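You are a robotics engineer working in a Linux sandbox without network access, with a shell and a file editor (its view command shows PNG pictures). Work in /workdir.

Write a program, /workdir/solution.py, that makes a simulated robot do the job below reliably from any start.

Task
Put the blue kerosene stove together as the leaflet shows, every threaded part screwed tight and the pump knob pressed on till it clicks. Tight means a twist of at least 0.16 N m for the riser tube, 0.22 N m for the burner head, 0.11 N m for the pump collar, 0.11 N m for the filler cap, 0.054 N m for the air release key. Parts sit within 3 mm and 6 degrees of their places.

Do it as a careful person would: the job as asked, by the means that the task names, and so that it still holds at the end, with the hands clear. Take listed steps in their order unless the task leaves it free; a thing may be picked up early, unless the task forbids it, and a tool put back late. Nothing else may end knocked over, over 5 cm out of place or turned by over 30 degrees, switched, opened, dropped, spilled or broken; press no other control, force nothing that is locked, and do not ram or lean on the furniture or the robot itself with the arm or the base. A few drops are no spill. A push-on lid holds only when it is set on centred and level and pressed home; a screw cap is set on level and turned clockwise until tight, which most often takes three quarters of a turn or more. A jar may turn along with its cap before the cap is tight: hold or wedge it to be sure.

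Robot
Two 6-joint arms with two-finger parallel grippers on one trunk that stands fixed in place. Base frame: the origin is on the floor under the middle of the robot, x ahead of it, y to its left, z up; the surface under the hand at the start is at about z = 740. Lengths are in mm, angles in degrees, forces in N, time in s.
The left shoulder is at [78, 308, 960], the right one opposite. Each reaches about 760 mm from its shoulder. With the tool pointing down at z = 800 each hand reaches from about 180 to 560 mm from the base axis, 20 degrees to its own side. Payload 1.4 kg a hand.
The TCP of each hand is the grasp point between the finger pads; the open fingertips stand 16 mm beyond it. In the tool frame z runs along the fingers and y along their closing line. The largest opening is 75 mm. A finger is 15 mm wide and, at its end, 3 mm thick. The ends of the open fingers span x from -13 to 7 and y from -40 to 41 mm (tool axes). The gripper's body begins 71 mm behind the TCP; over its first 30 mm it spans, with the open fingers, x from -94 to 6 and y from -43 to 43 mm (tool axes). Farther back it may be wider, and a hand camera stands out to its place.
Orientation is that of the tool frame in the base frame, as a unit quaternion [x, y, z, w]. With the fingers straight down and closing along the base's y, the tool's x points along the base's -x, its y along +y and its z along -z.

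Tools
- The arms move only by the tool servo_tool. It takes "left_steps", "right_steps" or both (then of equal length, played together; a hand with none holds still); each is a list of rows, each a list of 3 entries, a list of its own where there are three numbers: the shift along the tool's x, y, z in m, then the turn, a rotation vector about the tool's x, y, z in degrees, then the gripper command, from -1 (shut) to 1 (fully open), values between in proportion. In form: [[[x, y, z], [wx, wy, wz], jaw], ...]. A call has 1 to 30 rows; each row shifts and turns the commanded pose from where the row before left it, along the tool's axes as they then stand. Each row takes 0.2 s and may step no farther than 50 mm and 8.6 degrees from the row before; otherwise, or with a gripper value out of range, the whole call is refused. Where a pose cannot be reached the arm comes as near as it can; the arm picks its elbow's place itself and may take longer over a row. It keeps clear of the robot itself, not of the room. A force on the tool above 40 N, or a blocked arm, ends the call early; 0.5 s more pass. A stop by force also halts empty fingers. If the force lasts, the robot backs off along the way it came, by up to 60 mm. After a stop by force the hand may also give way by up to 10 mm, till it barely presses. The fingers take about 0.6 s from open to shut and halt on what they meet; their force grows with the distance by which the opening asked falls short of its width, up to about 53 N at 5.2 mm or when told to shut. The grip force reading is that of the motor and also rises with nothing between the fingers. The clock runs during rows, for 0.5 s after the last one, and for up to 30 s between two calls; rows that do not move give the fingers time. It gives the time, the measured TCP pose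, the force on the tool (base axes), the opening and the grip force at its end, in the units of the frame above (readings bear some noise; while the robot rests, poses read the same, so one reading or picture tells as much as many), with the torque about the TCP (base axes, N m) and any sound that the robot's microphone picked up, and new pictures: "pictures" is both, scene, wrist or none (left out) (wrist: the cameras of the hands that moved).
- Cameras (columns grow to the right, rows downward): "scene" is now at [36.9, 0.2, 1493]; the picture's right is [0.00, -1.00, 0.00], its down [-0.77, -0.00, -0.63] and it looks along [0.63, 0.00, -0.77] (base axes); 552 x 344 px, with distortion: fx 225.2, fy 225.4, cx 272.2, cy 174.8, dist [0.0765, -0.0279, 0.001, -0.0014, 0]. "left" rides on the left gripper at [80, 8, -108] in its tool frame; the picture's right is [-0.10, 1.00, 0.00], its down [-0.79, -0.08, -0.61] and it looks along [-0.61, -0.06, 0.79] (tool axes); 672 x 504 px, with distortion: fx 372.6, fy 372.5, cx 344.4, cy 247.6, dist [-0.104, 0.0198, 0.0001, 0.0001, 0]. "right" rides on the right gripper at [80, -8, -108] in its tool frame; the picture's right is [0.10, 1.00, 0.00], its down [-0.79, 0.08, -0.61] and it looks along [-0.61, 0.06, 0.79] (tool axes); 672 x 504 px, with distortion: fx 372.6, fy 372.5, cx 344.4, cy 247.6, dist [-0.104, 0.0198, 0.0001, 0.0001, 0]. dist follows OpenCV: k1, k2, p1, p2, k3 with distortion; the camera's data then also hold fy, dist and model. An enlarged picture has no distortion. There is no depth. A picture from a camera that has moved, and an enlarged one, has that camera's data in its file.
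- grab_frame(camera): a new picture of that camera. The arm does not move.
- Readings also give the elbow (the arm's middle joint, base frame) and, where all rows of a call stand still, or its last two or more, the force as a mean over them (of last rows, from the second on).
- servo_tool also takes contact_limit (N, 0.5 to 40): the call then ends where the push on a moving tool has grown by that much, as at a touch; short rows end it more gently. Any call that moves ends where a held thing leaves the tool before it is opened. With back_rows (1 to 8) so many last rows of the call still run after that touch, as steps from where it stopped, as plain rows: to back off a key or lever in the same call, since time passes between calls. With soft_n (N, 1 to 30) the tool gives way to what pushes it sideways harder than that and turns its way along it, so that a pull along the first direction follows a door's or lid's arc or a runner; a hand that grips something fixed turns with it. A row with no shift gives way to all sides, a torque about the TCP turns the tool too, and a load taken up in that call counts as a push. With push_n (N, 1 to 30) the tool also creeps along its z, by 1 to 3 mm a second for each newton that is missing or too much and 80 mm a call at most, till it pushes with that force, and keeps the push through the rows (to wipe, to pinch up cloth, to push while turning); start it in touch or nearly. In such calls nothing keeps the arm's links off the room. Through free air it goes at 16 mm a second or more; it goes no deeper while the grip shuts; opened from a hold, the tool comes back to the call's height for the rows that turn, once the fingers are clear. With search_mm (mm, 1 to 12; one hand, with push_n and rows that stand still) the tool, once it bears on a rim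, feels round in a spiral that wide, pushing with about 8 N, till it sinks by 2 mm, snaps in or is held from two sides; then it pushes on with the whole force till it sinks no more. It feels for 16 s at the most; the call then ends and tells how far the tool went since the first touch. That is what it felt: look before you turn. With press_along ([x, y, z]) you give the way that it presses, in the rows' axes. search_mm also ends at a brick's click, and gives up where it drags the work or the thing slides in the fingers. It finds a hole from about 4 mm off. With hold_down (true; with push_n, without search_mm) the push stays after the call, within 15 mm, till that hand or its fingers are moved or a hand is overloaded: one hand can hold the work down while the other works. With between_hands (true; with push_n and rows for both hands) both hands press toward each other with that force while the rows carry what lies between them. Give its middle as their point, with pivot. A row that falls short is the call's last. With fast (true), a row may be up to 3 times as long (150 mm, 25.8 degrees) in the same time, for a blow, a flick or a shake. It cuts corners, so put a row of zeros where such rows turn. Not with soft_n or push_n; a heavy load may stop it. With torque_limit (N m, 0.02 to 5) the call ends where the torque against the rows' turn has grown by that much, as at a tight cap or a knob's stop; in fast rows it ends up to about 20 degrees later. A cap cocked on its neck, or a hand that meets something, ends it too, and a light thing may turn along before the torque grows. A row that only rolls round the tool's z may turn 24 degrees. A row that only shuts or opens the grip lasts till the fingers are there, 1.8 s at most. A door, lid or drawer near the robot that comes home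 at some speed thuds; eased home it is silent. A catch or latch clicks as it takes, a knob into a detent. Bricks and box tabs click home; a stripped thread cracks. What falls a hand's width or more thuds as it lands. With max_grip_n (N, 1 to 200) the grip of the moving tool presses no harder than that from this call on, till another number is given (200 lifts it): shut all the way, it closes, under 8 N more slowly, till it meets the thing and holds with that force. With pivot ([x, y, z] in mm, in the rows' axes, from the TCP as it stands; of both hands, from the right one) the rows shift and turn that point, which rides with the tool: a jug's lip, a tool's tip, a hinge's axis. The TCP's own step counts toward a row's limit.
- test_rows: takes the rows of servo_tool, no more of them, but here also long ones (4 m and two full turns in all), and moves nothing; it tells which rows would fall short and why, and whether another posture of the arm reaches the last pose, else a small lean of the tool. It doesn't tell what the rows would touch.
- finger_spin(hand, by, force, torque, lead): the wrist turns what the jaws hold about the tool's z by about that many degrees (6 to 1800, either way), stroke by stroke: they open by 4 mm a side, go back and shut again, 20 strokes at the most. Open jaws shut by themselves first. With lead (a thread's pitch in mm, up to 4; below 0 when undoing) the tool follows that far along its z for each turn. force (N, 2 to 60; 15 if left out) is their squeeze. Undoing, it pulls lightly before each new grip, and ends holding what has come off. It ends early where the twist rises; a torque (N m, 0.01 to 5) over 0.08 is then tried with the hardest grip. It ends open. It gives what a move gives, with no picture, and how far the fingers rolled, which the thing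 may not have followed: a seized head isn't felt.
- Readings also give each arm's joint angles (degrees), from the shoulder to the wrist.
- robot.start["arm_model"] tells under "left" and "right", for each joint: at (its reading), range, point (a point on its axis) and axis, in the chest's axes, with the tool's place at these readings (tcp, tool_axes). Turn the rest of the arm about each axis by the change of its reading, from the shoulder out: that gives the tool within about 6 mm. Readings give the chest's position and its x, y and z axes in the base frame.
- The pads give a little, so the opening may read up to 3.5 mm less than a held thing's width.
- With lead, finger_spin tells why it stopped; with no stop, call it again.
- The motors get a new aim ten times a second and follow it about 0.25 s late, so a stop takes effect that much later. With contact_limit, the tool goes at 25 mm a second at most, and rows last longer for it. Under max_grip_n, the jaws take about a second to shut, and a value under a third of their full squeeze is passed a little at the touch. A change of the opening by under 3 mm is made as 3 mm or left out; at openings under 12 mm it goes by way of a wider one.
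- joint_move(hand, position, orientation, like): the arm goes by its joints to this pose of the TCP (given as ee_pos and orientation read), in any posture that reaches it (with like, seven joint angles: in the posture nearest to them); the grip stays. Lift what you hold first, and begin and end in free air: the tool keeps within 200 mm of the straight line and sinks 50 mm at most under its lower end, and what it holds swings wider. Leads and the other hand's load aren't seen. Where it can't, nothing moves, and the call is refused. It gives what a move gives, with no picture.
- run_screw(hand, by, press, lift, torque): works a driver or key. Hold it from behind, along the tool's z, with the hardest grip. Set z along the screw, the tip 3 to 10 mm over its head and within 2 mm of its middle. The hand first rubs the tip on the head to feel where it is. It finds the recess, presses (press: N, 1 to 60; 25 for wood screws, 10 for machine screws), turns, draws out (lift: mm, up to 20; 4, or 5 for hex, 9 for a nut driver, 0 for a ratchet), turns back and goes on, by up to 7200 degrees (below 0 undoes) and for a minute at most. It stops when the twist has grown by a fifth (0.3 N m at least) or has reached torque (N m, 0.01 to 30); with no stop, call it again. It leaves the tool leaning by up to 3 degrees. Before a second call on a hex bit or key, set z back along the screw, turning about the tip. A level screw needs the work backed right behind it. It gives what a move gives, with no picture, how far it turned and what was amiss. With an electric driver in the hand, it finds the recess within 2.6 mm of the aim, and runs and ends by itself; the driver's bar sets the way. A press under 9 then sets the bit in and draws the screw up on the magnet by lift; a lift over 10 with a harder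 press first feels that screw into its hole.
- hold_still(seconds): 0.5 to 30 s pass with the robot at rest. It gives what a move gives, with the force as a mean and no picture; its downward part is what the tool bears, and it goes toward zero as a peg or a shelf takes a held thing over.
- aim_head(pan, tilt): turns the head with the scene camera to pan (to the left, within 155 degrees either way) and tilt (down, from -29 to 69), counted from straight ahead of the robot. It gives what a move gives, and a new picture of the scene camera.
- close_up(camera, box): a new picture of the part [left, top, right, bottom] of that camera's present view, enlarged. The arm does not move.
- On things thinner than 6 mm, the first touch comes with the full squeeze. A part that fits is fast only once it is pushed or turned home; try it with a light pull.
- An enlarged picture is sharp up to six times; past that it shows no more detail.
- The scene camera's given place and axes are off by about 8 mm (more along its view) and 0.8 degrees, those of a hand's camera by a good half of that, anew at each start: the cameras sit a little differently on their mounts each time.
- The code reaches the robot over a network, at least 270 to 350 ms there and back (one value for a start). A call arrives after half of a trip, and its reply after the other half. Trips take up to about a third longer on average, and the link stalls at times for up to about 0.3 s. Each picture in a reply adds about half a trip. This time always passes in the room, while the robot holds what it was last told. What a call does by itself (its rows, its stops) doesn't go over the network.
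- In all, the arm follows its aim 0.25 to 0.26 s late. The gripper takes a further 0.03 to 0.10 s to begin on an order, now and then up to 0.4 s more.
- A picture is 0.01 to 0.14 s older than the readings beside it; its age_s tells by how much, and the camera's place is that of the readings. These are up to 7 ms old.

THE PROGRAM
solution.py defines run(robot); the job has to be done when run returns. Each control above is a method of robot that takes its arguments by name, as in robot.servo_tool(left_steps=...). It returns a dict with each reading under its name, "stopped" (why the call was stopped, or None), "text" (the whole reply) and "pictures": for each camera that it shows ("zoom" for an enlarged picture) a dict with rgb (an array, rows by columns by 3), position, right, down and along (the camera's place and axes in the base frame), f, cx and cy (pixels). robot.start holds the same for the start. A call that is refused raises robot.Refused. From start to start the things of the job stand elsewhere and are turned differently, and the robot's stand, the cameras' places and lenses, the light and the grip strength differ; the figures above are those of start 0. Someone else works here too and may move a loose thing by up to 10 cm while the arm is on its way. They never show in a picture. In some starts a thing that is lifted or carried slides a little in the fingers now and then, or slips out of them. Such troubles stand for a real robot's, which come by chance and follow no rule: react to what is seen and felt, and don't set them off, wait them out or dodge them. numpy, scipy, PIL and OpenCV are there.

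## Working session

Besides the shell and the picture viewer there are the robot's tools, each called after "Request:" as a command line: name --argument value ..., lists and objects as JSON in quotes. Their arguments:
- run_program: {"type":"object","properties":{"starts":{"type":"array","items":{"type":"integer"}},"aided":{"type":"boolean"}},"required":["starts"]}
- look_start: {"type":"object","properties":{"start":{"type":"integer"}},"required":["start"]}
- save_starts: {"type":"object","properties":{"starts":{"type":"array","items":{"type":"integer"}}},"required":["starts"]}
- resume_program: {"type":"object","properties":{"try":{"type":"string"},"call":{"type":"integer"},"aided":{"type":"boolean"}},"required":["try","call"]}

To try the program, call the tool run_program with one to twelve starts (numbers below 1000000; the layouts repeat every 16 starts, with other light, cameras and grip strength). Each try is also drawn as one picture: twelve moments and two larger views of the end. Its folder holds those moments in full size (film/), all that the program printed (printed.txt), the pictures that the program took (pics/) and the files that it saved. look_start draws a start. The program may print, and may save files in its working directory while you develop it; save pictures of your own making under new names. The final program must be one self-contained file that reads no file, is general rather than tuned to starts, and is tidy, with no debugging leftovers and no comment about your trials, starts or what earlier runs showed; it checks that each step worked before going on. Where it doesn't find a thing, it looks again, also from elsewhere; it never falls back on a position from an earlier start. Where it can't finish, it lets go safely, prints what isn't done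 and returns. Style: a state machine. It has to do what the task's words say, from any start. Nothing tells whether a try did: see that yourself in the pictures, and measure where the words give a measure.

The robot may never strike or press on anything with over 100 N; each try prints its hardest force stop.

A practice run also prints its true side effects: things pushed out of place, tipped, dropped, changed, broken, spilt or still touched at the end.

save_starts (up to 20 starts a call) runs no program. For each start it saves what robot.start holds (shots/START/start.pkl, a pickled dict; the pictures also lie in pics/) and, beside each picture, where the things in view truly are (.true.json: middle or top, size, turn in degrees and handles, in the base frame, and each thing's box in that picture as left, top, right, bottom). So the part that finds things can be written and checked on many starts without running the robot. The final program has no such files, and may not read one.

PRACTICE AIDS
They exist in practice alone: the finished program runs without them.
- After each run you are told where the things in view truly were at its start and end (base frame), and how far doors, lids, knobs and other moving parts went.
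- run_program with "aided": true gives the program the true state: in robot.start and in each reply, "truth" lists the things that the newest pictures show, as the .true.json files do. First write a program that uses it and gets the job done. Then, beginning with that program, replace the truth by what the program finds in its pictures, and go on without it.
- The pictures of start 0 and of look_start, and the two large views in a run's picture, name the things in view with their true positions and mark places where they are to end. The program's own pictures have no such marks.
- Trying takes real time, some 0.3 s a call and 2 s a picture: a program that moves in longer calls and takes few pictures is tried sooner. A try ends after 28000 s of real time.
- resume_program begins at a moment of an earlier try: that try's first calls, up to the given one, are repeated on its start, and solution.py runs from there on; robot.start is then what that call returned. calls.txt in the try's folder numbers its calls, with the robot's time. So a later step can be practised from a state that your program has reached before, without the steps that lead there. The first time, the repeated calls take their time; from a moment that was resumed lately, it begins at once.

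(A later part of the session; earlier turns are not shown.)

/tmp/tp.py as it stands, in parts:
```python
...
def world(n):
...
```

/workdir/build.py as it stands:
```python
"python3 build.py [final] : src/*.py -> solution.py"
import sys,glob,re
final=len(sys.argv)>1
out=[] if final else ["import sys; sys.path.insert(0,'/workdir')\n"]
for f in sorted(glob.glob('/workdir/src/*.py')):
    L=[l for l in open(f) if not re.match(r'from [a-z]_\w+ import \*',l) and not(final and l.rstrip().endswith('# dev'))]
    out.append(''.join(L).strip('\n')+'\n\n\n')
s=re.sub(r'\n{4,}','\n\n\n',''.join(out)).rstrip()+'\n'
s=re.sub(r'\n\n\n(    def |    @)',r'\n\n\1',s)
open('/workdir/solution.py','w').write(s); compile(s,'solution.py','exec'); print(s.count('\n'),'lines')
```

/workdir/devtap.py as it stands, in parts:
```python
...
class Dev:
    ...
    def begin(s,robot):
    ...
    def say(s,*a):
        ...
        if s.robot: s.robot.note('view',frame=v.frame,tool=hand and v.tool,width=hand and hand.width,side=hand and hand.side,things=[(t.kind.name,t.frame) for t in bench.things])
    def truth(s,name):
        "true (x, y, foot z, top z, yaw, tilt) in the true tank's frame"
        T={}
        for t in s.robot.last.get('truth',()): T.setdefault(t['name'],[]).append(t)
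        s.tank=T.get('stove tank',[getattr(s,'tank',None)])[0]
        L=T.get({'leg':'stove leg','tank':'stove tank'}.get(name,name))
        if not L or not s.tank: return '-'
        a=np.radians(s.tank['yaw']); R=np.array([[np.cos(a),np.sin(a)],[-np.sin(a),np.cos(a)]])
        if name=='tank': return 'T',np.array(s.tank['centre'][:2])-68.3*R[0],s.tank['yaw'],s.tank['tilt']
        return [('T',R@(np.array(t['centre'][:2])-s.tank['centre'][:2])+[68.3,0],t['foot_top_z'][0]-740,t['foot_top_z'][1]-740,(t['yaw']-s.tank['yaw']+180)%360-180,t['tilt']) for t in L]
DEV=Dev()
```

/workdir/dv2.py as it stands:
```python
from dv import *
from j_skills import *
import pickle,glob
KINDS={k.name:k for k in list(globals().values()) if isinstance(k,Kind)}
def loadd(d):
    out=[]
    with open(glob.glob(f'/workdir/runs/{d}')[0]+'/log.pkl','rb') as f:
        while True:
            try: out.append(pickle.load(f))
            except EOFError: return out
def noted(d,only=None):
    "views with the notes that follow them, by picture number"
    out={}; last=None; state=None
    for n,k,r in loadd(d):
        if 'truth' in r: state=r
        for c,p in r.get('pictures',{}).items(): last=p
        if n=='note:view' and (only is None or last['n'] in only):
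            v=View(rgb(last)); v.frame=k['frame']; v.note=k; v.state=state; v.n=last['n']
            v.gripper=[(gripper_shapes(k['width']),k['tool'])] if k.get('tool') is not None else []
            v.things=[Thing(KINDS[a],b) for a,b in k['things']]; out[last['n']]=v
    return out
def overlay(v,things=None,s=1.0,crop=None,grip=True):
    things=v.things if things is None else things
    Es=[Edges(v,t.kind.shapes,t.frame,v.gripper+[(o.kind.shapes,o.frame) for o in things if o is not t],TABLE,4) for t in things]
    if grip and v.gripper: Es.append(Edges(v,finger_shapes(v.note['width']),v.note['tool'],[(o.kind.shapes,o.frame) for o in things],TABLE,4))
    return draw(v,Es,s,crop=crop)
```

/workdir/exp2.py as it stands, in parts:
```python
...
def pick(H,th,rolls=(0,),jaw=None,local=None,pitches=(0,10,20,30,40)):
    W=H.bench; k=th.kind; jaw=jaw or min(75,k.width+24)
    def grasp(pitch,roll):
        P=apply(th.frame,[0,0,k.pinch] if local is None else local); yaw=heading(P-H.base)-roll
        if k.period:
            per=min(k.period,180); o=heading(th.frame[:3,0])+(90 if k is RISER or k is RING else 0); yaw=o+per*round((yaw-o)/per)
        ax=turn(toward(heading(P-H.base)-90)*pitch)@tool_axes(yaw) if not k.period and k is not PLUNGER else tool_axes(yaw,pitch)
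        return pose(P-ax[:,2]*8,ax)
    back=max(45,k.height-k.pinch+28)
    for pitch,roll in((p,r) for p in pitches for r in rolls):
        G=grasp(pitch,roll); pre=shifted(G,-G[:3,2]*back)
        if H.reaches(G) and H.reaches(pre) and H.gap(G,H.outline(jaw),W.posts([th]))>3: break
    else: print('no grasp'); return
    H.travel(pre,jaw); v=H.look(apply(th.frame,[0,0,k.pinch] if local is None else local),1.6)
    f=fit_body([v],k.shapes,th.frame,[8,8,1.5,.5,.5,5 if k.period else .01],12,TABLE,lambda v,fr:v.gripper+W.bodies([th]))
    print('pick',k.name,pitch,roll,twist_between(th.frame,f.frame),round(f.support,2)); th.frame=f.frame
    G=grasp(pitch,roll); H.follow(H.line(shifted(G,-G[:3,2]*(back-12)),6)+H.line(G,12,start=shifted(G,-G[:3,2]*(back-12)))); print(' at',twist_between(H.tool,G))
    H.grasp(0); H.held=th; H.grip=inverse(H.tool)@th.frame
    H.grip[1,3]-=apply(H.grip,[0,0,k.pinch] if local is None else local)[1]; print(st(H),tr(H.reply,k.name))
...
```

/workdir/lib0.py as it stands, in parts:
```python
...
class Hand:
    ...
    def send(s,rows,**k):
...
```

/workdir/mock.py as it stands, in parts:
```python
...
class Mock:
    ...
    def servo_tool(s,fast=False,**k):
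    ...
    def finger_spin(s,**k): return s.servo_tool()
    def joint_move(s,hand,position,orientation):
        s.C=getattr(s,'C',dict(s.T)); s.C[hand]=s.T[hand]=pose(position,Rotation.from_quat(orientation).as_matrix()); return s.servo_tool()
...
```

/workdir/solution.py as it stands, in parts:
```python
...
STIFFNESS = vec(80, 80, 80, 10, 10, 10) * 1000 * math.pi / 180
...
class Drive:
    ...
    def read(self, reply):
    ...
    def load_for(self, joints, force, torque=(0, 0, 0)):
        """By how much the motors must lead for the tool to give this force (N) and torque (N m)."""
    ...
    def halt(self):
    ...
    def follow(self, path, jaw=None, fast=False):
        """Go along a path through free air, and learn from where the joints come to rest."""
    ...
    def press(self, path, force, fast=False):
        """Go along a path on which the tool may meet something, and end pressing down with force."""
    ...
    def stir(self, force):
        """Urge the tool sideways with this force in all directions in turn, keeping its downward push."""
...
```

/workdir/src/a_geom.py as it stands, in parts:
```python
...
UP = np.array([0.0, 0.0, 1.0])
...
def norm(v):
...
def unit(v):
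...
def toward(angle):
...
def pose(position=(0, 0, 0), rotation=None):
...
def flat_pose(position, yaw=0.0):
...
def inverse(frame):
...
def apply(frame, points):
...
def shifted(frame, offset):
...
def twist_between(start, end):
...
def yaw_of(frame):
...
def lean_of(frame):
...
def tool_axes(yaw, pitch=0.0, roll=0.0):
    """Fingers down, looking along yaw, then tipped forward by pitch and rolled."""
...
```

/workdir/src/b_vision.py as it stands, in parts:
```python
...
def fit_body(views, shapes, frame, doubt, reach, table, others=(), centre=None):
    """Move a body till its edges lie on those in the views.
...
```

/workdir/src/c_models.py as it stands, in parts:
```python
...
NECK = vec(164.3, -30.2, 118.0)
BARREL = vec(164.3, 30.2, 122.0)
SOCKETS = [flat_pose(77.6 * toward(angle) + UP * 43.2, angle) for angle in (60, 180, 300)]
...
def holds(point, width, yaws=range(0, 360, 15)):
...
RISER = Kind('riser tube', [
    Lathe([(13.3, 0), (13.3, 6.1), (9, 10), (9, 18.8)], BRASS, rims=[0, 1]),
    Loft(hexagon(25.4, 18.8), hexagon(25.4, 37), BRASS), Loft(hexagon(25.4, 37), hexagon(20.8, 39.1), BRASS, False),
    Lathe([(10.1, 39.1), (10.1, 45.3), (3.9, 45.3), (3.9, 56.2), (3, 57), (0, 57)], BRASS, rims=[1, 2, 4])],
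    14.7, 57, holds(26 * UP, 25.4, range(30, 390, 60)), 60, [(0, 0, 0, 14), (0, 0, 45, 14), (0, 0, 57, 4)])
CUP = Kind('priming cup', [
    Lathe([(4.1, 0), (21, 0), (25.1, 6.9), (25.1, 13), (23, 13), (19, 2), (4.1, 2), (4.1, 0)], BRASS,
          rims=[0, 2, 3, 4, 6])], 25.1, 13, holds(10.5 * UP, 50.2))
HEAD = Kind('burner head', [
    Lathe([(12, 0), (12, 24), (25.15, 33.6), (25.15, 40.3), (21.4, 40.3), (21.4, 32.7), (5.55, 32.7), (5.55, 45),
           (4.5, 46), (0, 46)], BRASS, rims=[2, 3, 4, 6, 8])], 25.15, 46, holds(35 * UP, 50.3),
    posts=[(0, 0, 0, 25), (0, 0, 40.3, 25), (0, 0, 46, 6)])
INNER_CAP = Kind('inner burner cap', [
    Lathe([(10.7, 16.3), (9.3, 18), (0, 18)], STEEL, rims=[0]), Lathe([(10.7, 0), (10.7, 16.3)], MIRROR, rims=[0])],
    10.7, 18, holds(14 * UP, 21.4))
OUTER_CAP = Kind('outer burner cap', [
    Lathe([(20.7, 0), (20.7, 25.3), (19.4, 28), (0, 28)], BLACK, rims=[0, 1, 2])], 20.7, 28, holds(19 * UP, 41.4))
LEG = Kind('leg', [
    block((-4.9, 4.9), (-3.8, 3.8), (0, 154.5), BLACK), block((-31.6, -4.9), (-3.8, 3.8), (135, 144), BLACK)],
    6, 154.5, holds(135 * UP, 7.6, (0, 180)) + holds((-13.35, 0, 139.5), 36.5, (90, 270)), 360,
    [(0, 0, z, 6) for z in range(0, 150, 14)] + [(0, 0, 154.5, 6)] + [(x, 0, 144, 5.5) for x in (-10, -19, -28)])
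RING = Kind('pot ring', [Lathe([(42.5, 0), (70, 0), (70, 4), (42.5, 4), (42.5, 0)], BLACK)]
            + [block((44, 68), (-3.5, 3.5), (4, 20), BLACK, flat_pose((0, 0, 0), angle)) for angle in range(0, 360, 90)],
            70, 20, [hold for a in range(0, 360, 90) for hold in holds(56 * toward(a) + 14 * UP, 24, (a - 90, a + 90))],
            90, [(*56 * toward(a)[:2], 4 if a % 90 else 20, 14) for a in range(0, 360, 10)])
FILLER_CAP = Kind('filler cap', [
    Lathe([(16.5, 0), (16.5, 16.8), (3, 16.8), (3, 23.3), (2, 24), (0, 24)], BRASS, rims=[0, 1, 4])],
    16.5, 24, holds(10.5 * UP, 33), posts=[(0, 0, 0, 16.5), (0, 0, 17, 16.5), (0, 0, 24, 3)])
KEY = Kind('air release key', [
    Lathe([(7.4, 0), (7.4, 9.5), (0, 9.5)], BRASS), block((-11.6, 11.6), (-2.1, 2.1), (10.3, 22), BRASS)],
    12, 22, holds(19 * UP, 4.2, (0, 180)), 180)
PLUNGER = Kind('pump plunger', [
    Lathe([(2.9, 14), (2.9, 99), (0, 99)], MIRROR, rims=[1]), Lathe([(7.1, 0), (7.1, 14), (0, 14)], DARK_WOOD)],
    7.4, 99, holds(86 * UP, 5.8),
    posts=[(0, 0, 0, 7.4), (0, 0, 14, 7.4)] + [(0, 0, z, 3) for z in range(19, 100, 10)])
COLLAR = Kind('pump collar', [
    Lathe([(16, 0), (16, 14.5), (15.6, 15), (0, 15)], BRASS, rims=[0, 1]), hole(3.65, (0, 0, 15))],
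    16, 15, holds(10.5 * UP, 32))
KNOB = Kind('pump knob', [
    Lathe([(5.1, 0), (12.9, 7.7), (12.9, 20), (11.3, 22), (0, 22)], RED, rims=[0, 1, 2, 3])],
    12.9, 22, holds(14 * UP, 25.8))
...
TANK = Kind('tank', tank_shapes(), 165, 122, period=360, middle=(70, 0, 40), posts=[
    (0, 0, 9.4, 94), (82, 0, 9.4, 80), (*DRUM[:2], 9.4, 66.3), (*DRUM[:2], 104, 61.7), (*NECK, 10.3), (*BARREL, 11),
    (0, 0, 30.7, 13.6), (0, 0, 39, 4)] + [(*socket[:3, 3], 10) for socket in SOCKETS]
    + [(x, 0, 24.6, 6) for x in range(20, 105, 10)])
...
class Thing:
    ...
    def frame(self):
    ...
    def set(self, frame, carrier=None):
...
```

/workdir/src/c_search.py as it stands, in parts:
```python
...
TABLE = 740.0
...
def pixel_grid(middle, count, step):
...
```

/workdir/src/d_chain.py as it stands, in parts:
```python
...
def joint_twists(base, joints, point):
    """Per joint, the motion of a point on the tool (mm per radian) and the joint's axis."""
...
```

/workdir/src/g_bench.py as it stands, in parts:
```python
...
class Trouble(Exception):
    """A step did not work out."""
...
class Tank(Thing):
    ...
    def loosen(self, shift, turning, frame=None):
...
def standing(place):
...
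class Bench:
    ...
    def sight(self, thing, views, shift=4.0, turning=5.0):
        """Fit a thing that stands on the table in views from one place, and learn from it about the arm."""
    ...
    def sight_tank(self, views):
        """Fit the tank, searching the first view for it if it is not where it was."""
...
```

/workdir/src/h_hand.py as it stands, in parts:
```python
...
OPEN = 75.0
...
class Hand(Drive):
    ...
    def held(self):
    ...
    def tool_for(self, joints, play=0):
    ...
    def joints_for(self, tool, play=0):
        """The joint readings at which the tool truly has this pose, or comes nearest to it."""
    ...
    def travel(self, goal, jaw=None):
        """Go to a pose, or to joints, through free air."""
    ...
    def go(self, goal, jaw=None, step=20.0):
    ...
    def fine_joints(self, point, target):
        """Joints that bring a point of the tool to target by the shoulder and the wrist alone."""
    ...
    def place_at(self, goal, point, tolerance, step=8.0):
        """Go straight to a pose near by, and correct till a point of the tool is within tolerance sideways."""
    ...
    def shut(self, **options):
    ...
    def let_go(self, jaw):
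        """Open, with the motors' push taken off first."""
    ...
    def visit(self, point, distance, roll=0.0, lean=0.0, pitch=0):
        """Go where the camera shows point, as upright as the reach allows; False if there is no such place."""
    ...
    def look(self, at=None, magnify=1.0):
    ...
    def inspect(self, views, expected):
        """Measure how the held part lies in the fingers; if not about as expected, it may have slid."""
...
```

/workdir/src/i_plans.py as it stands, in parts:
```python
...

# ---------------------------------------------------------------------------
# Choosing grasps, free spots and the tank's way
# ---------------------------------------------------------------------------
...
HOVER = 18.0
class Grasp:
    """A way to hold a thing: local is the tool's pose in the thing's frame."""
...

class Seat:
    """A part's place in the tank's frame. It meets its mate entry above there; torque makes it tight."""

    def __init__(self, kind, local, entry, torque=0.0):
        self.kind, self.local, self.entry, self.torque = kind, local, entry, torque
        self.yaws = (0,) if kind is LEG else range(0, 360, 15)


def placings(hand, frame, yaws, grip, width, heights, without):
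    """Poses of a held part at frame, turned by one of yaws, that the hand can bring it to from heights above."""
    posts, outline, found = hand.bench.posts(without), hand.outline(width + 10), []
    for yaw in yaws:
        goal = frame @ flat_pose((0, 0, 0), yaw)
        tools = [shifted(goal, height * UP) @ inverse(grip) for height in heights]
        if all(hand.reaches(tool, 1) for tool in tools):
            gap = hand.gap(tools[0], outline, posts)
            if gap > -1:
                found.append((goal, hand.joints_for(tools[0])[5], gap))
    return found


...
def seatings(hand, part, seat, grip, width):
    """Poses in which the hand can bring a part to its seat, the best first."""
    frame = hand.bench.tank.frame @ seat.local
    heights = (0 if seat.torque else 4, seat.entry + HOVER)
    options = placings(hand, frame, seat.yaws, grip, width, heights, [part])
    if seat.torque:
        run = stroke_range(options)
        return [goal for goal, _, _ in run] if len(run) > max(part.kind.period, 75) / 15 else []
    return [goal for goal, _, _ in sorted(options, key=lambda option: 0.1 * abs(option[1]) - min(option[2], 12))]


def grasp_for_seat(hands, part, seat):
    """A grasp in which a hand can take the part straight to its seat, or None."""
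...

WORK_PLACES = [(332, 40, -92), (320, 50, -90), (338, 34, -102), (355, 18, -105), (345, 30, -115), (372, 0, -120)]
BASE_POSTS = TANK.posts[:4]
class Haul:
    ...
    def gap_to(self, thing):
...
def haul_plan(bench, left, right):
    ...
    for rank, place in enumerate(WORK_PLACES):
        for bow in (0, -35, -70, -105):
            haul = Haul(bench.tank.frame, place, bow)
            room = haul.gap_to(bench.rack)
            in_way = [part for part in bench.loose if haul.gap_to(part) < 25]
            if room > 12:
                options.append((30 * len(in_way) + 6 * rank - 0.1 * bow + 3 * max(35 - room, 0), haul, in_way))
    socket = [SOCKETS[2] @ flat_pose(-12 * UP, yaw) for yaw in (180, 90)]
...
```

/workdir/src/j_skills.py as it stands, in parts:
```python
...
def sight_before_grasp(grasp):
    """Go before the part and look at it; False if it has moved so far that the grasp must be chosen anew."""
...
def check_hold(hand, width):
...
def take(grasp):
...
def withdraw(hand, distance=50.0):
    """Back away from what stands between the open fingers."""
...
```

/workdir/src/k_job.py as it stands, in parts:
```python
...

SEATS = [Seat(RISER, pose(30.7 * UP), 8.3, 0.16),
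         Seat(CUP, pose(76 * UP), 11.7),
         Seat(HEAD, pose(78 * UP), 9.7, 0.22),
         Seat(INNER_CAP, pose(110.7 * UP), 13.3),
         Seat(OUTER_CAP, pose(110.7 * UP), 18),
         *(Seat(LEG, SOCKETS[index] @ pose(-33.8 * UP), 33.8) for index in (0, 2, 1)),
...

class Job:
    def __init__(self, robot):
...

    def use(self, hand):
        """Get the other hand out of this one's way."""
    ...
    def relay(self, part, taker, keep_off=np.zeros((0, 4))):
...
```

```bash
cd /workdir; python3 - <<'E'
def sub(f,a,b,n=1):
    s=open(f).read(); assert s.count(a)>=1,(f,a); open(f,'w').write(s.replace(a,b) if n==0 else s.replace(a,b,n))
f='src/i_plans.py'
sub(f,"for bow in (0, -35, -70, -105):","for bow in (0, 18, 36, -18, -36, -70, -105):")
sub(f,"haul.gap_to(part) < 25","haul.gap_to(part) < 20")
sub(f,"- 0.1 * bow + 3 * max(35 - room, 0)","+ 0.1 * abs(bow) + 3 * max(32 - room, 0)")
sub(f,"30 * len(in_way) + 6 * rank","30 * len(in_way) + 8 * rank")
sub(f,"(332, 40, -92), (320, 50, -90), (338, 34, -102),","(332, 40, -92), (320, 52, -90), (338, 36, -102),")
E
python3 /tmp/tp.py; cat > /tmp/tp2.py <<'E'
exec(open('/tmp/tp.py').read().split("if __name__")[0])
import k_job
for place in WORK_PLACES[:4]:
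  for dx,dy in ((0,0),(8,8),(-8,-8)):
    b,L,Rr=world(4); b.tank.loosen(1,1,standing((place[0]+dx,place[1]+dy,place[2]))); out=[]
    for seat in k_job.SEATS:
        p=next(l for l in b.legs if l.carrier is b.rack) if seat.kind is LEG else b.parts[seat.kind]
        s=''
        for h in (L,Rr):
            best=None
            for pitch in ((0,) if seat.torque else (0,10,20,28,35)):
                for hold,w in (p.kind.holds if seat.kind is LEG else p.kind.holds[:1]):
                    g=Grasp(h,p,hold,w,pitch); o=seatings(h,p,seat,inverse(g.local),w)
                    if o and best is None: best=(15*len(o)-15) if seat.torque else f'p{pitch}'
            s+=f'{best if best is not None else "-"}/'
        out.append(p.kind.name.split()[-1][:4]+':'+s[:-1]); p.local,p.carrier=seat.local,b.tank
    print(place,dx,' '.join(out))
E
python3 /tmp/tp2.py
```

```text
0 11 [526.3 104.8] [332.  40.] -92 18 38 [] [(120, 0), (124, 35)] 0.3
1 11 [625.3 114.5] [355.  18.] -105 0 36 ['ng cup', 'r tube', 'er cap'] [(120, 25), (103, 55)] 0.3
2 10 [581.9 125.9] [332.  40.] -92 36 24 ['r tube'] [(120, 15), (109, 45)] 0.3
3 10 [542.4 105.3] [332.  40.] -92 0 45 ['r tube'] [(120, 0), (117, 35)] 0.3
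4 11 [519.1  57.9] [332.  40.] -92 0 43 [] [(120, 0), (118, 35)] 0.3
5 11 [549.7  66.5] [320.  52.] -90 0 33 ['r tube'] [(30, 15), (121, 35)] 0.6
6 11 [576.3 156.8] [332.  40.] -92 -36 43 ['ng cup', 'r tube', 'collar', 'er cap'] [(120, 0), (126, 35)] 0.3
7 11 [651.8 107.3] [332.  40.] -92 -36 40 ['r head', 'r tube'] [(30, 25), (110, 55)] 0.4
8 11 [547. 106.] [332.  40.] -92 0 70 ['r tube'] [(120, 0), (110, 35)] 0.3
9 11 [515.2 102.3] [332.  40.] -92 36 30 ['ng cup'] [(120, 0), (117, 35)] 0.3
10 11 [641.4 103.2] [332.  40.] -92 36 51 [] [(30, 25), (108, 45)] 0.4
11 11 [644.6 121.2] [332.  40.] -92 0 63 ['ng cup', 'r tube'] [(120, 25), (116, 45)] 0.3
12 11 [612.6 122.2] [332.  40.] -92 36 36 [] [(120, 15), (117, 45)] 0.3
13 11 [582. 103.] [320.  52.] -90 18 45 ['r tube'] [(30, 15), (119, 35)] 0.3
14 11 [610.2 115.3] [332.  40.] -92 -18 42 ['r tube', 'er cap', 'er cap'] [(120, 15), (114, 45)] 0.3
15 11 [601.  13.] [332.  40.] -92 -18 45 ['r tube'] [(30, 25), (100, 35)] 0.3
(332, 40, -92) 0 tube:225/225 cup:p0/p0 head:225/225 cap:p0/p0 cap:p0/p0 leg:p0/p0 leg:p0/p0 leg:p0/p20 ring:p0/p0 cap:-/225 key:-/225 plun:p28/p0 coll:-/225 knob:p20/p0
(332, 40, -92) 8 tube:225/225 cup:p0/p0 head:225/225 cap:p0/p0 cap:p0/p0 leg:p0/p10 leg:p0/p0 leg:p0/p20 ring:p0/p0 cap:-/225 key:-/225 plun:p28/p0 coll:-/225 knob:p20/p0
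(332, 40, -92) -8 tube:225/225 cup:p0/p0 head:225/225 cap:p0/p0 cap:p0/p0 leg:p0/p0 leg:p0/p0 leg:p0/p20 ring:p0/p0 cap:-/225 key:-/225 plun:p28/p0 coll:-/225 knob:p20/p0
(320, 52, -90) 0 tube:225/225 cup:p0/p0 head:225/225 cap:p0/p0 cap:p0/p0 leg:p0/p0 leg:p0/p0 leg:p0/p20 ring:p0/p0 cap:-/225 key:-/225 plun:p20/p0 coll:-/225 knob:p20/p0
(320, 52, -90) 8 tube:225/225 cup:p0/p0 head:225/225 cap:p0/p0 cap:p0/p0 leg:p0/p10 leg:p0/p0 leg:p0/p20 ring:p0/p0 cap:-/225 key:-/225 plun:p20/p0 coll:-/225 knob:p20/p0
(320, 52, -90) -8 tube:210/225 cup:p0/p0 head:210/225 cap:p0/p0 cap:p0/p0 leg:p0/p0 leg:p0/p0 leg:p0/p20 ring:p0/p0 cap:-/225 key:-/225 plun:p20/p0 coll:-/225 knob:p20/p0
(338, 36, -102) 0 tube:225/225 cup:p0/p0 head:225/225 cap:p0/p0 cap:p0/p0 leg:p10/p0 leg:p0/p0 leg:p0/p20 ring:p0/p0 cap:-/225 key:-/225 plun:p20/p0 coll:-/225 knob:p20/p0
(338, 36, -102) 8 tube:210/225 cup:p0/p0 head:210/225 cap:p0/p0 cap:p0/p0 leg:p10/p0 leg:p0/p0 leg:p0/p20 ring:p0/p0 cap:-/225 key:-/225 plun:p20/p0 coll:-/225 knob:p20/p0
(338, 36, -102) -8 tube:225/225 cup:p0/p0 head:225/225 cap:p0/p0 cap:p0/p0 leg:p10/p0 leg:p0/p0 leg:p0/p20 ring:p0/p0 cap:-/225 key:-/225 plun:p28/p0 coll:-/225 knob:p20/p0
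(355, 18, -105) 0 tube:210/225 cup:p0/p0 head:210/225 cap:p0/p0 cap:p0/p0 leg:p20/p0 leg:p0/p0 leg:p0/p20 ring:p0/p0 cap:-/225 key:-/225 plun:p28/p0 coll:-/225 knob:p28/p0
(355, 18, -105) 8 tube:225/225 cup:p0/p0 head:225/225 cap:p0/p0 cap:p0/p0 leg:p20/p0 leg:p0/p0 leg:p0/p20 ring:p0/p0 cap:-/225 key:-/225 plun:p28/p0 coll:-/225 knob:p28/p0
(355, 18, -105) -8 tube:210/225 cup:p0/p0 head:210/225 cap:p0/p0 cap:p0/p0 leg:p20/p0 leg:p0/p0 leg:p0/p20 ring:p0/p0 cap:-/225 key:-/225 plun:p28/p0 coll:-/225 knob:p28/p0
```

```bash
cd /workdir; python3 - <<'E'
s=open('src/j_skills.py').read()
a=s.index("# ---------------------------------------------------------------------------\n# Fitting a held part")
open('src/j_skills.py','w').write(s[:a].rstrip()+'\n')
open('src/k_fitting.py','w').write('''from j_skills import *


# ---------------------------------------------------------------------------
# Fitting a held part to the stove
# ---------------------------------------------------------------------------

SEARCH_GRID = pixel_grid((0, 0), 20, 0.2)


def likeliest_offset(misses, sight, slack):
    """Where a part most likely goes in, counted from where it is seen to, given the offsets at which it did not."""
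    spread = (SEARCH_GRID @ sight[:2] / 0.7) ** 2 + (SEARCH_GRID @ (-sight[1], sight[0]) / 0.5) ** 2
    odds = (1 + spread / 3) ** -2.5
    for miss in misses:
        odds *= 1 - 0.9 * np.exp(-(np.linalg.norm(SEARCH_GRID - miss[:2], axis=-1) / slack) ** 4)
    odds = cv2.GaussianBlur(odds, (0, 0), slack / 0.4)
    return np.r_[SEARCH_GRID.reshape(-1, 2)[odds.argmax()], 0]


class Fitting:
    """The work of one hand on one part at its seat; goal is where the part has to go, as last measured."""

    def __init__(self, grasp, seat):
        self.hand, self.part, self.width, self.seat = grasp.hand, grasp.thing, grasp.width, seat
        self.bench = self.hand.bench
        goals = seatings(self.hand, self.part, seat, self.part.local, self.width)
        if not goals:
            raise Trouble(f'the seat of the {seat.kind.name} is out of reach')
        step = seat.kind.period or 15
        self.span = min(15 * (len(goals) - 1), 210) // step * step
        self.goal = goals[int(len(goals) - 1 - self.span / 15) // 2 if seat.torque else 0]
        self.grip = self.taken = self.part.local
        self.sight = None

    def tool(self, height, turned=0.0, aside=0 * UP):
        return shifted(self.goal @ flat_pose(height * UP, -turned), aside) @ inverse(self.grip)

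    @property
    def foot(self):
        return apply(self.hand.frame, self.grip[:3, 3])

    @property
    def offset(self):
        """Where the part's foot is, counted from its seat."""
        return self.foot - self.goal[:3, 3]

    def measure(self, resting=None):
        """Find the part and the tank in the same pictures; resting is the height at which it is known to touch."""
        hand, tank = self.hand, self.bench.tank
        check_hold(hand, self.width)
        wide, near = hand.look(), hand.look(self.part.place + 5 * UP, 1.8 if self.part.kind.reach > 45 else 2.2)
        if not hand.inspect([wide, near], self.taken):
            raise Trouble(f'the {self.part.kind.name} does not show in the fingers')
        self.grip, yaw = self.part.local, yaw_of(self.goal) - yaw_of(tank.frame)
        fit = self.bench.sight_tank([wide, near])
        if not fit:
            raise Trouble('the tank is not in sight')
        seen = hand.frame @ inverse(wide.tool) @ fit.frame
        self.goal = seen @ flat_pose(self.seat.local[:3, 3], yaw)
        line = self.foot - apply(hand.frame @ inverse(wide.tool), wide.eye)
        self.sight = unit(line * (1, 1, 0))
        self.note('measured')  # dev
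        if resting is not None and abs(self.offset[2] - resting) < 2:
            self.goal = shifted(self.goal, 0.7 * (self.offset[2] - resting) * line / line[2])

    def note(self, word):  # dev
        DEV.say(word, self.offset, lean_of(self.hand.frame @ self.grip), self.hand.width, DEV.truth(self.part.kind.name, self.seat.local[:2, 3]))  # dev

    def hover(self):
        self.hand.travel(self.tool(self.seat.clear + HOVER))
        self.measure()

    def lower(self, height, force, step=3.0):
        self.hand.press(self.hand.line(self.tool(height), step), force)
        self.note(f'lower {height:.0f} {force}')  # dev

    def poise(self, height, aside=0 * UP):
        """Go just above a height, such that the shoulder alone can bring the part down to it."""
        hand = self.hand
        joints = hand.joints_for(self.tool(height, 0, aside))
        above = joints - SHOULDER_ONLY * self.lift_for(joints, 8)
        hand.follow(hand.line(hand.tool_for(above), 8)[:-1] + [above])
        self.note('poised')  # dev

    def lift_for(self, joints, height):
        """The shoulder's turn that lifts the part by height."""
        return math.degrees(height / -joint_twists(self.hand.base, joints, self.foot)[0][1, 2])

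    def peck(self, height, aside):
        """Set the part down at a height and stir it lightly; returns where it landed, or None if it sank in."""
        hand, target = self.hand, self.goal[:3, 3] + aside + height * UP
        for _ in range(4):
            joints = hand.fine_joints(self.grip[:3, 3], target)
            above, low = joints.copy(), self.offset[2] < height + 2
            above[1] = joints[1] - self.lift_for(joints, 5) if low else hand.joints[1]
            hand.point_wrist(above)
            wrist = (hand.fine_joints(self.grip[:3, 3], target) - hand.joints) * WRIST_ONLY
            DEV.say('  wrist', wrist[3:5], self.offset[2] - height)  # dev
            if norm(wrist) < 0.11 and self.offset[2] > height + 1:
                break
        hand.land(joints, 2.5)
        landed = self.foot
        self.note('  landed')  # dev
        if self.offset[2] > height - 2:
            hand.stir(0.6)
            self.note('  stirred')  # dev
        return landed if self.offset[2] > height - 2 else None

    def enter(self, height, aside=0 * UP, tries=9):
        """Find the way in at the height where the part meets its mate."""
        self.poise(height, aside)
        misses = []
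        for count in range(tries):
            mouth = self.goal[:3, 3] + aside
            shift = likeliest_offset([miss - mouth for miss in misses], self.sight, self.seat.slack)
            DEV.say(' peck', count, shift[:2])  # dev
            misses.append(self.peck(height, aside + shift))
            if misses[-1] is None:
                return True
            if count % 3 == 0:
                self.measure(height)
                if self.offset[2] < height - 2:
                    return True
        return False

    def stroke(self, height, force, start, end, again=True):
        """Turn the part about the seat's axis, again after a new grip; returns the twist that holds it back (N m)."""
        hand = self.hand
        forth = [hand.joints_for(self.tool(height, angle)) for angle in np.linspace(start, end, int((end - start) / 21) + 2)]
        back = forth[-2::-1] + forth[:1] if again else []
        orders = hand.orders(back + forth[1:] + forth[-1:])
        rows = []
        if again:
            rows += hand.rows([hand.joints + hand.sag])
            rows += hand.rows([hand.order], min(2 * self.part.kind.radius + 14, OPEN))
            rows += hand.rows(orders[:len(back)], fast=True)
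        rows += hand.rows([hand.order], 0)
        rows += hand.rows([order + hand.load_for(order, -force * UP) for order in orders[len(back):]], fast=True)
        hand.send(rows, fast=True, max_grip_n=self.squeeze)
        return (forth[-1] - hand.joints)[5] * STIFFNESS[5] / 1000

    def leave(self):
        """Let go, back away and see whether the part sits in its place."""
        hand, part, bench = self.hand, self.part, self.bench
        yaw = yaw_of(hand.frame @ self.grip) - yaw_of(bench.tank.frame)
        part.local, part.carrier = flat_pose(self.seat.local[:3, 3], yaw), bench.tank
        hand.let_go(max(self.width, 2 * part.kind.radius * bool(self.seat.torque)) + 14)
        withdraw(hand, 45)
        hand.send(hand.rows([hand.order] * 2, OPEN), max_grip_n=200)
        wide, near = hand.look(), hand.look(apply(part.frame, part.kind.middle), 1.5 if part.kind.reach > 45 else 2.2)
        tank = bench.sight_tank([wide, near])
        if tank:
            others = wide.gripper + [(thing.kind.shapes, tank.frame @ inverse(bench.tank.frame) @ thing.frame)
                                     for thing in bench.things if thing is not part]
            fit = fit_body([wide, near], part.kind.shapes, tank.frame @ part.local, [1, 1, 4, 2, 2, 15], 8, TABLE, others)
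            DEV.say('SITS', part.kind.name, twist_between(part.local, inverse(tank.frame) @ fit.frame), fit.support, DEV.truth(part.kind.name, part.local[:2, 3]))  # dev
''')
s=open('src/i_plans.py').read()
a=s.index("class Seat:"); b=s.index("def placings")
s=s[:a]+'''class Seat:
    """A part's place in the tank's frame. It meets its mate entry above there, and goes in if no more than slack
    off; it is free of everything at clear; torque makes it tight."""

    def __init__(self, kind, local, entry, slack=1.0, torque=0.0, clear=0.0):
        self.kind, self.local, self.entry, self.slack, self.torque = kind, local, entry, slack, torque
        self.clear = max(clear, entry)
        self.yaws = (0,) if kind is LEG else range(0, 360, 90 if kind is RING else 15)


'''+s[b:]
s=s.replace("seat.entry + HOVER","seat.clear + HOVER")
open('src/i_plans.py','w').write(s)
import os
s=open('src/k_job.py').read(); os.remove('src/k_job.py')
s=s.replace('from j_skills import','from k_fitting import')
a=s.index("SEATS = ["); b=s.index("class Job")
s=s[:a]+'''SEATS = [Seat(RISER, pose(30.7 * UP), 7.5, torque=0.16),
         Seat(CUP, pose(76 * UP), 11.7),
         Seat(HEAD, pose(78 * UP), 9.5, torque=0.22),
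         Seat(INNER_CAP, pose(110.7 * UP), 13.3),
         Seat(OUTER_CAP, pose(110.7 * UP), 7.6, clear=18),
         *(Seat(LEG, SOCKETS[index] @ pose(-33.8 * UP), 33.8, 0.6) for index in (0, 2, 1)),
         Seat(RING, pose(153.4 * UP), 10.5, 2.0),
         Seat(FILLER_CAP, pose(NECK - 10 * UP), 10, torque=0.11),
         Seat(KEY, pose(NECK + 6.8 * UP), 7.2, torque=0.054),
         Seat(PLUNGER, pose(BARREL - 62 * UP), 62, 0.6),
         Seat(COLLAR, pose(BARREL - 10 * UP), 10, torque=0.11, clear=50),
         Seat(KNOB, pose(BARREL + 25 * UP), 12)]


'''+s[b:]
s=''.join(l for l in s.splitlines(True) if "leaflet" not in l)
open('src/l_job.py','w').write(s)
s=open('devtap.py').read()
s=s.replace("def truth(s,name):","def truth(s,name,near=None):")
s=s.replace("""        return [('T',R@""","""        L=[('T',R@""")+"""        return L if near is None else min(L,key=lambda t:np.linalg.norm(t[1]-near))
""" if False else s.replace("""        return [('T',R@""","""        L=[('T',R@""").replace("for t in L]\n","for t in L]\n        return L if near is None else min(L,key=lambda t:np.linalg.norm(t[1]-near))\n")
open('devtap.py','w').write(s)
s=open('build.py').read()
s=s.replace("s=re.sub(r'\\n{4,}'","if len(sys.argv)>1 and not final: out.append(open(sys.argv[1]).read())\ns=re.sub(r'\\n{4,}'").replace("final=len(sys.argv)>1","final='final' in sys.argv")
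open('build.py','w').write(s)
E
sed -i 's/from j_skills import/from k_fitting import/' dv2.py
cat > xp1.py <<'E'
import traceback, devlog
GROUP={208:'A',212:'A',218:'B',220:'B',210:'L',216:'L',221:'L',215:'F',223:'F',211:'P',213:'P',217:'P',0:'A',4:'B',2:'L',7:'F',3:'P'}
def feel(f,height,aside):
    hand=f.hand
    hand.place_at(f.tool(height+4,0,aside),f.grip[:3,3],1.5,6); f.note(' feel from')
    hand.send(hand.rows([hand.joints+hand.sag]))
    r=hand.robot.servo_tool(**{hand.side+'_steps':hand.rows([hand.order]*3)},push_n=8,search_mm=4,press_along=(hand.frame[:3,:3].T@-UP).tolist())
    hand.read(r); hand.halt(); f.note(' FELT'); hand.anchor(); f.note(' anchored')
    return f.offset[2]<height-2
def out(f,height,aside=0*UP):
    f.hand.go(shifted(f.hand.frame,(height+9-f.offset[2])*UP),step=6); f.note(' out')
def trials(f,height,aside=0*UP):
    ok=f.enter(height,aside); DEV.say('RESULT peck',f.part.kind.name,ok)
    if ok:
        f.measure(); centre=f.offset*(1,1,0)
    else: centre=aside
    across=np.cross(UP,f.sight)
    for d in (1.1*across,-1.6*across,-1.1*f.sight) if ok else ():
        out(f,height); f.poise(height,centre); m=f.peck(height,centre+d); DEV.say('RESULT capture',f.part.kind.name,d[:2],m is None)
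    for d in (0*UP,2.5*toward(DEV.start*70)):
        out(f,height); DEV.say('RESULT feel',f.part.kind.name,d[:2],feel(f,height,centre+d))
    out(f,height); f.measure()
def get_in(f,height,aside=0*UP):
    ok=f.enter(height,aside); DEV.say('RESULT peck',f.part.kind.name,ok)
    if not ok:
        out(f,height); ok=feel(f,height,aside); DEV.say('RESULT feel after',ok)
    if not ok: out(f,height); raise Trouble('no way in')
def screw(f,wreck):
    hand,seat=f.hand,f.seat
    f.squeeze={RISER:10,HEAD:8,KEY:10}.get(seat.kind,8); top=f.offset[2]; hits=0
    for n in range(13):
        h=max(top-(n+.5)*f.span/360*1.2,0) if n<2 else max(min(h,f.offset[2]+1.5),f.offset[2]-1.5)-.3
        tw=f.stroke(h,2.0 if n<2 else .5,0,f.span,n>0); f.note(f' stroke {n} {h:.1f} tw {tw:.2f} grip {hand.reply[hand.side+"_grip_force"]}')
        if tw>.13: break
    h=f.offset[2]; at=f.span
    # back off along the stroke with open fingers, then raise the twist in steps
    hand.let_go(2*seat.kind.radius+14)
    t=DEV.truth(seat.kind.name,seat.local[:2,3]); back=f.span
    if seat.kind.period and t!='-':
        yaw=t[4]+yaw_of(f.bench.tank.frame)-yaw_of(f.goal); at=(-yaw)%seat.kind.period
    else: at=0
    hand.follow([hand.joints_for(f.tool(h,a)) for a in np.linspace(f.span,at,10)[1:]],fast=True)
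    hand.shut(max_grip_n=200); f.note(' gripped'); r0=hand.joints[5]; f.squeeze=200
    top=(1.6 if wreck else 1.8*seat.torque+.03); T=.06
    for n in range(22):
        o=hand.order.copy(); o[5]=hand.joints[5]+hand.sag[5]+hand.friction[5]+T/.1745+.3
        hand.send(hand.rows([o,o])); tw=(hand.order-hand.joints-hand.sag-hand.friction)[5]*.1745
        DEV.say(f' twist {tw:.2f} rolled {hand.joints[5]-r0:.1f} w {hand.width}',DEV.truth(seat.kind.name,seat.local[:2,3])[2:],DEV.truth('tank')[2:3])
        if tw>top or abs(hand.joints[5]-r0)>100: break
        T=max(tw,0)*1.3+.12
def ask(job,seat):
    bench=job.bench
    for _ in range(5):
        parts=[leg for leg in bench.legs if leg.carrier is bench.rack] if seat.kind is LEG else [bench.parts[seat.kind]]
        grasp=next(filter(None,(grasp_for_seat(job.hands,part,seat) for part in parts)),None)
        if not grasp: job.relay(parts[0],job.left if seat.kind is RING else job.right); continue
        job.use(grasp.hand)
        if sight_before_grasp(grasp): take(grasp); return grasp
    raise Trouble('no grasp')
def see_rod(job,hand):
    bench=job.bench; rod=bench.parts[PLUNGER]; t=DEV.truth(PLUNGER.name,BARREL[:2])
    if t!='-' and t[3]>125: rod.local=pose((*BARREL[:2],t[3]-99))
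    for roll in (-50,50):
        if job.use(hand).visit(apply(bench.tank.frame,BARREL+20*UP),210,roll,0,20):
            wide=hand.look(); near=hand.look(apply(bench.tank.frame,BARREL+20*UP),2.5); tank=bench.sight_tank([wide,near])
            if tank:
                others=wide.gripper+[(TANK.shapes,tank.frame)]
                fit=fit_body([wide,near],PLUNGER.shapes,tank.frame@rod.local,[.3,.3,2,3,3,.01],8,TABLE,others)
                rod.local=inverse(tank.frame)@fit.frame; DEV.say('rod',apply(rod.local,99*UP)-BARREL,fit.support,fit.count,DEV.truth(PLUNGER.name,BARREL[:2]))
    return apply(rod.local,99*UP)
def do(job,seat,trial=False,wreck=False):
    bench=job.bench; kind=seat.kind; DEV.say('=====',kind.name)
    try:
        if kind in (COLLAR,KNOB): top=see_rod(job,job.right)
        if kind is COLLAR: seat.clear=top[2]-seat.local[2,3]
        if kind is KNOB: seat.local=pose(top-12*UP)
        if kind is KEY:
            t=DEV.truth(FILLER_CAP.name,NECK[:2])
            if t!='-': seat.local[2,3]=t[2]+16.8; bench.parts[FILLER_CAP].local[2,3]=t[2]
        f=Fitting(ask(job,seat),seat); hand=f.hand; f.hover()
        if kind is COLLAR:
            aside=bench.tank.frame[:3,:3]@((top-BARREL)*(1,1,0)); get_in(f,seat.clear-11,aside); f.lower(seat.entry+9,0)
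        if trial: trials(f,seat.entry)
        get_in(f,seat.entry)
        if kind is KNOB:
            f.measure(); q=hand.joints.copy(); last=0
            for F in (4,8,12,16,20,25,30,35):
                hand.send(hand.rows([q+hand.sag+hand.load_for(q,-x*UP) for x in np.linspace(last,F,4)[1:]])); last=F
                f.note(f' press {F} {hand.reply[hand.side+"_wrist_force"]}')
                if hand.reply.get('heard') or hand.reply['stopped']: break
            hand.send(hand.rows(np.linspace(hand.order,hand.joints+hand.sag,6)[1:]))
        else:
            f.lower(-4 if kind is PLUNGER else 0,2.0,4)
            if f.offset[2]>1.5: hand.stir(1.2); f.note(' stir')
            if not trial and kind is not PLUNGER: f.measure()
        if seat.torque: screw(f,wreck)
        f.leave()
        return True
    except Exception as trouble:
        DEV.say('TROUBLE',repr(trouble),'' if isinstance(trouble,Trouble) else traceback.format_exc())
        for hand in job.hands:
            if hand.held:
                hand.go(shifted(hand.frame,45*UP)); hand.travel(pose((260,hand.sign*520,800+hand.held.kind.height),tool_axes(hand.sign*40))); hand.held.set(pose((0,0,0)))
            hand.send(hand.rows([hand.order]*2,OPEN),max_grip_n=200)
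def run(robot):
    devlog.Log.limit=720; robot=DEV.begin(robot); job=Job(robot); state=job.survey; S={s.kind:s for s in SEATS}; g=GROUP[DEV.start]
    try:
        for _ in range(14):
            if state==job.fetch: break
            try: state=state()
            except Lost as lost: DEV.say('LOST',repr(lost)); state=job.survey if state!=job.move_tank else job.clear_way
        DEV.say(robot.test_rows(right_steps=[[[0,0,0],[0,0,0],1]])['text'][:300]) if DEV.start==208 else None
        w=DEV.start%2==1
        if g=='A': do(job,S[RISER],True) and do(job,S[CUP],True) and do(job,S[HEAD],False,True)
        if g=='B': do(job,S[RISER]) and do(job,S[CUP]) and do(job,S[HEAD],DEV.start==218) and do(job,S[INNER_CAP]) and do(job,S[OUTER_CAP],True)
        if g=='L': all([do(job,s,i==2) for i,s in enumerate(SEATS[5:8])]) and do(job,S[RING])
        if g=='F': do(job,S[FILLER_CAP],True) and do(job,S[KEY],True,True)
        if g=='P': do(job,S[PLUNGER],DEV.start!=211) and do(job,S[COLLAR],False,DEV.start==217) and do(job,S[KNOB])
    except devlog.Cut: DEV.say('CUT')
    except Exception: DEV.say(traceback.format_exc())
E
python3 build.py xp1.py; sed -i 's/def joint_move(s,hand,position,orientation):/def test_rows(s,**k): return {"text":"","pictures":{}}\n    def joint_move(s,hand,position,orientation,like=None):/; s/s.r\[.stopped.\]=None/s.r["left_wrist_force"]=s.r["right_wrist_force"]=[0,0,0]; s.r["stopped"]=None/' mock.py
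(timeout 560 python3 mock.py 3 > /tmp/m3.txt 2>&1 &); timeout 560 python3 mock.py 4; cat /tmp/m3.txt; grep -A6 "Traceback\|TROUBLE" runs/mock_start[34]/dev.txt | cut -c1-200 | head -40; tail -n 3 runs/mock_start[34]/dev.txt
```

```text
2112 lines
4 sim 449 pics 46 cpu 217
runs/mock_start4/dev.txt:439s c213 p49 TROUBLE Trouble('the tank is not in sight') 
==> runs/mock_start3/dev.txt <==
427s c228 p54  press 30 [0, 0, 0] [3.7 2.5 -35.9] 2.2 24.3 -
428s c229 p54  press 35 [0, 0, 0] [3.2 2.2 -45.6] 2.8 24.3 -
435s c235 p56 sight tank 5 [.10 -.18 -.13 .01 -.03 .02] .75 581

==> runs/mock_start4/dev.txt <==
439s c213 p49 in hand [.09 -.85 -.17 .20 .08 -.02] .98 65
439s c213 p49 sight tank 5 [.19 -.13 .22 -.08 .03 -.03] .55 689
439s c213 p49 TROUBLE Trouble('the tank is not in sight') 
```

```bash
cd /workdir; cat /tmp/m3.txt; ls src; grep "sight tank" runs/mock_start4/dev.txt | awk '{print $(NF-1)}' | paste -sd' '; grep -n "support > " src/*.py | cut -c1-120
```

```text
3 sim 436 pics 53 cpu 221
__pycache__
a_geom.py
b_vision.py
c_models.py
c_search.py
d_chain.py
e_arm.py
f_belief.py
g_bench.py
h_hand.py
i_plans.py
j_skills.py
k_fitting.py
l_job.py
1.0 1.0 1.0 1.0 1.0 1.0 1.0 1.0 1.0 1.0 1.0 1.0 1.0 1.0 .74 .84 .99 .94 .96 .93 .72 .67 .55
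src/g_bench.py:88:            return standing([*fit.frame[:2, 3], yaw_of(fit.frame)]) if fit.support > 0.45 else None
src/g_bench.py:175:        if fit.support > 0.55:
src/h_hand.py:210:        if fit.support > 0.6:
src/h_hand.py:213:        return fit.support > 0.6
src/h_hand.py:226:            best = fit if best is None or fit.support > best.support + 0.1 else best
src/h_hand.py:227:            if best.support > 0.8:
src/h_hand.py:229:        if best.support > 0.45:
src/h_hand.py:231:        return best.support > 0.45
```

```bash
cd /workdir; sed -i 's/        if fit.support > 0.55:/        if fit.support > 0.5:/' src/g_bench.py; python3 build.py xp1.py
```

```text
2112 lines
```

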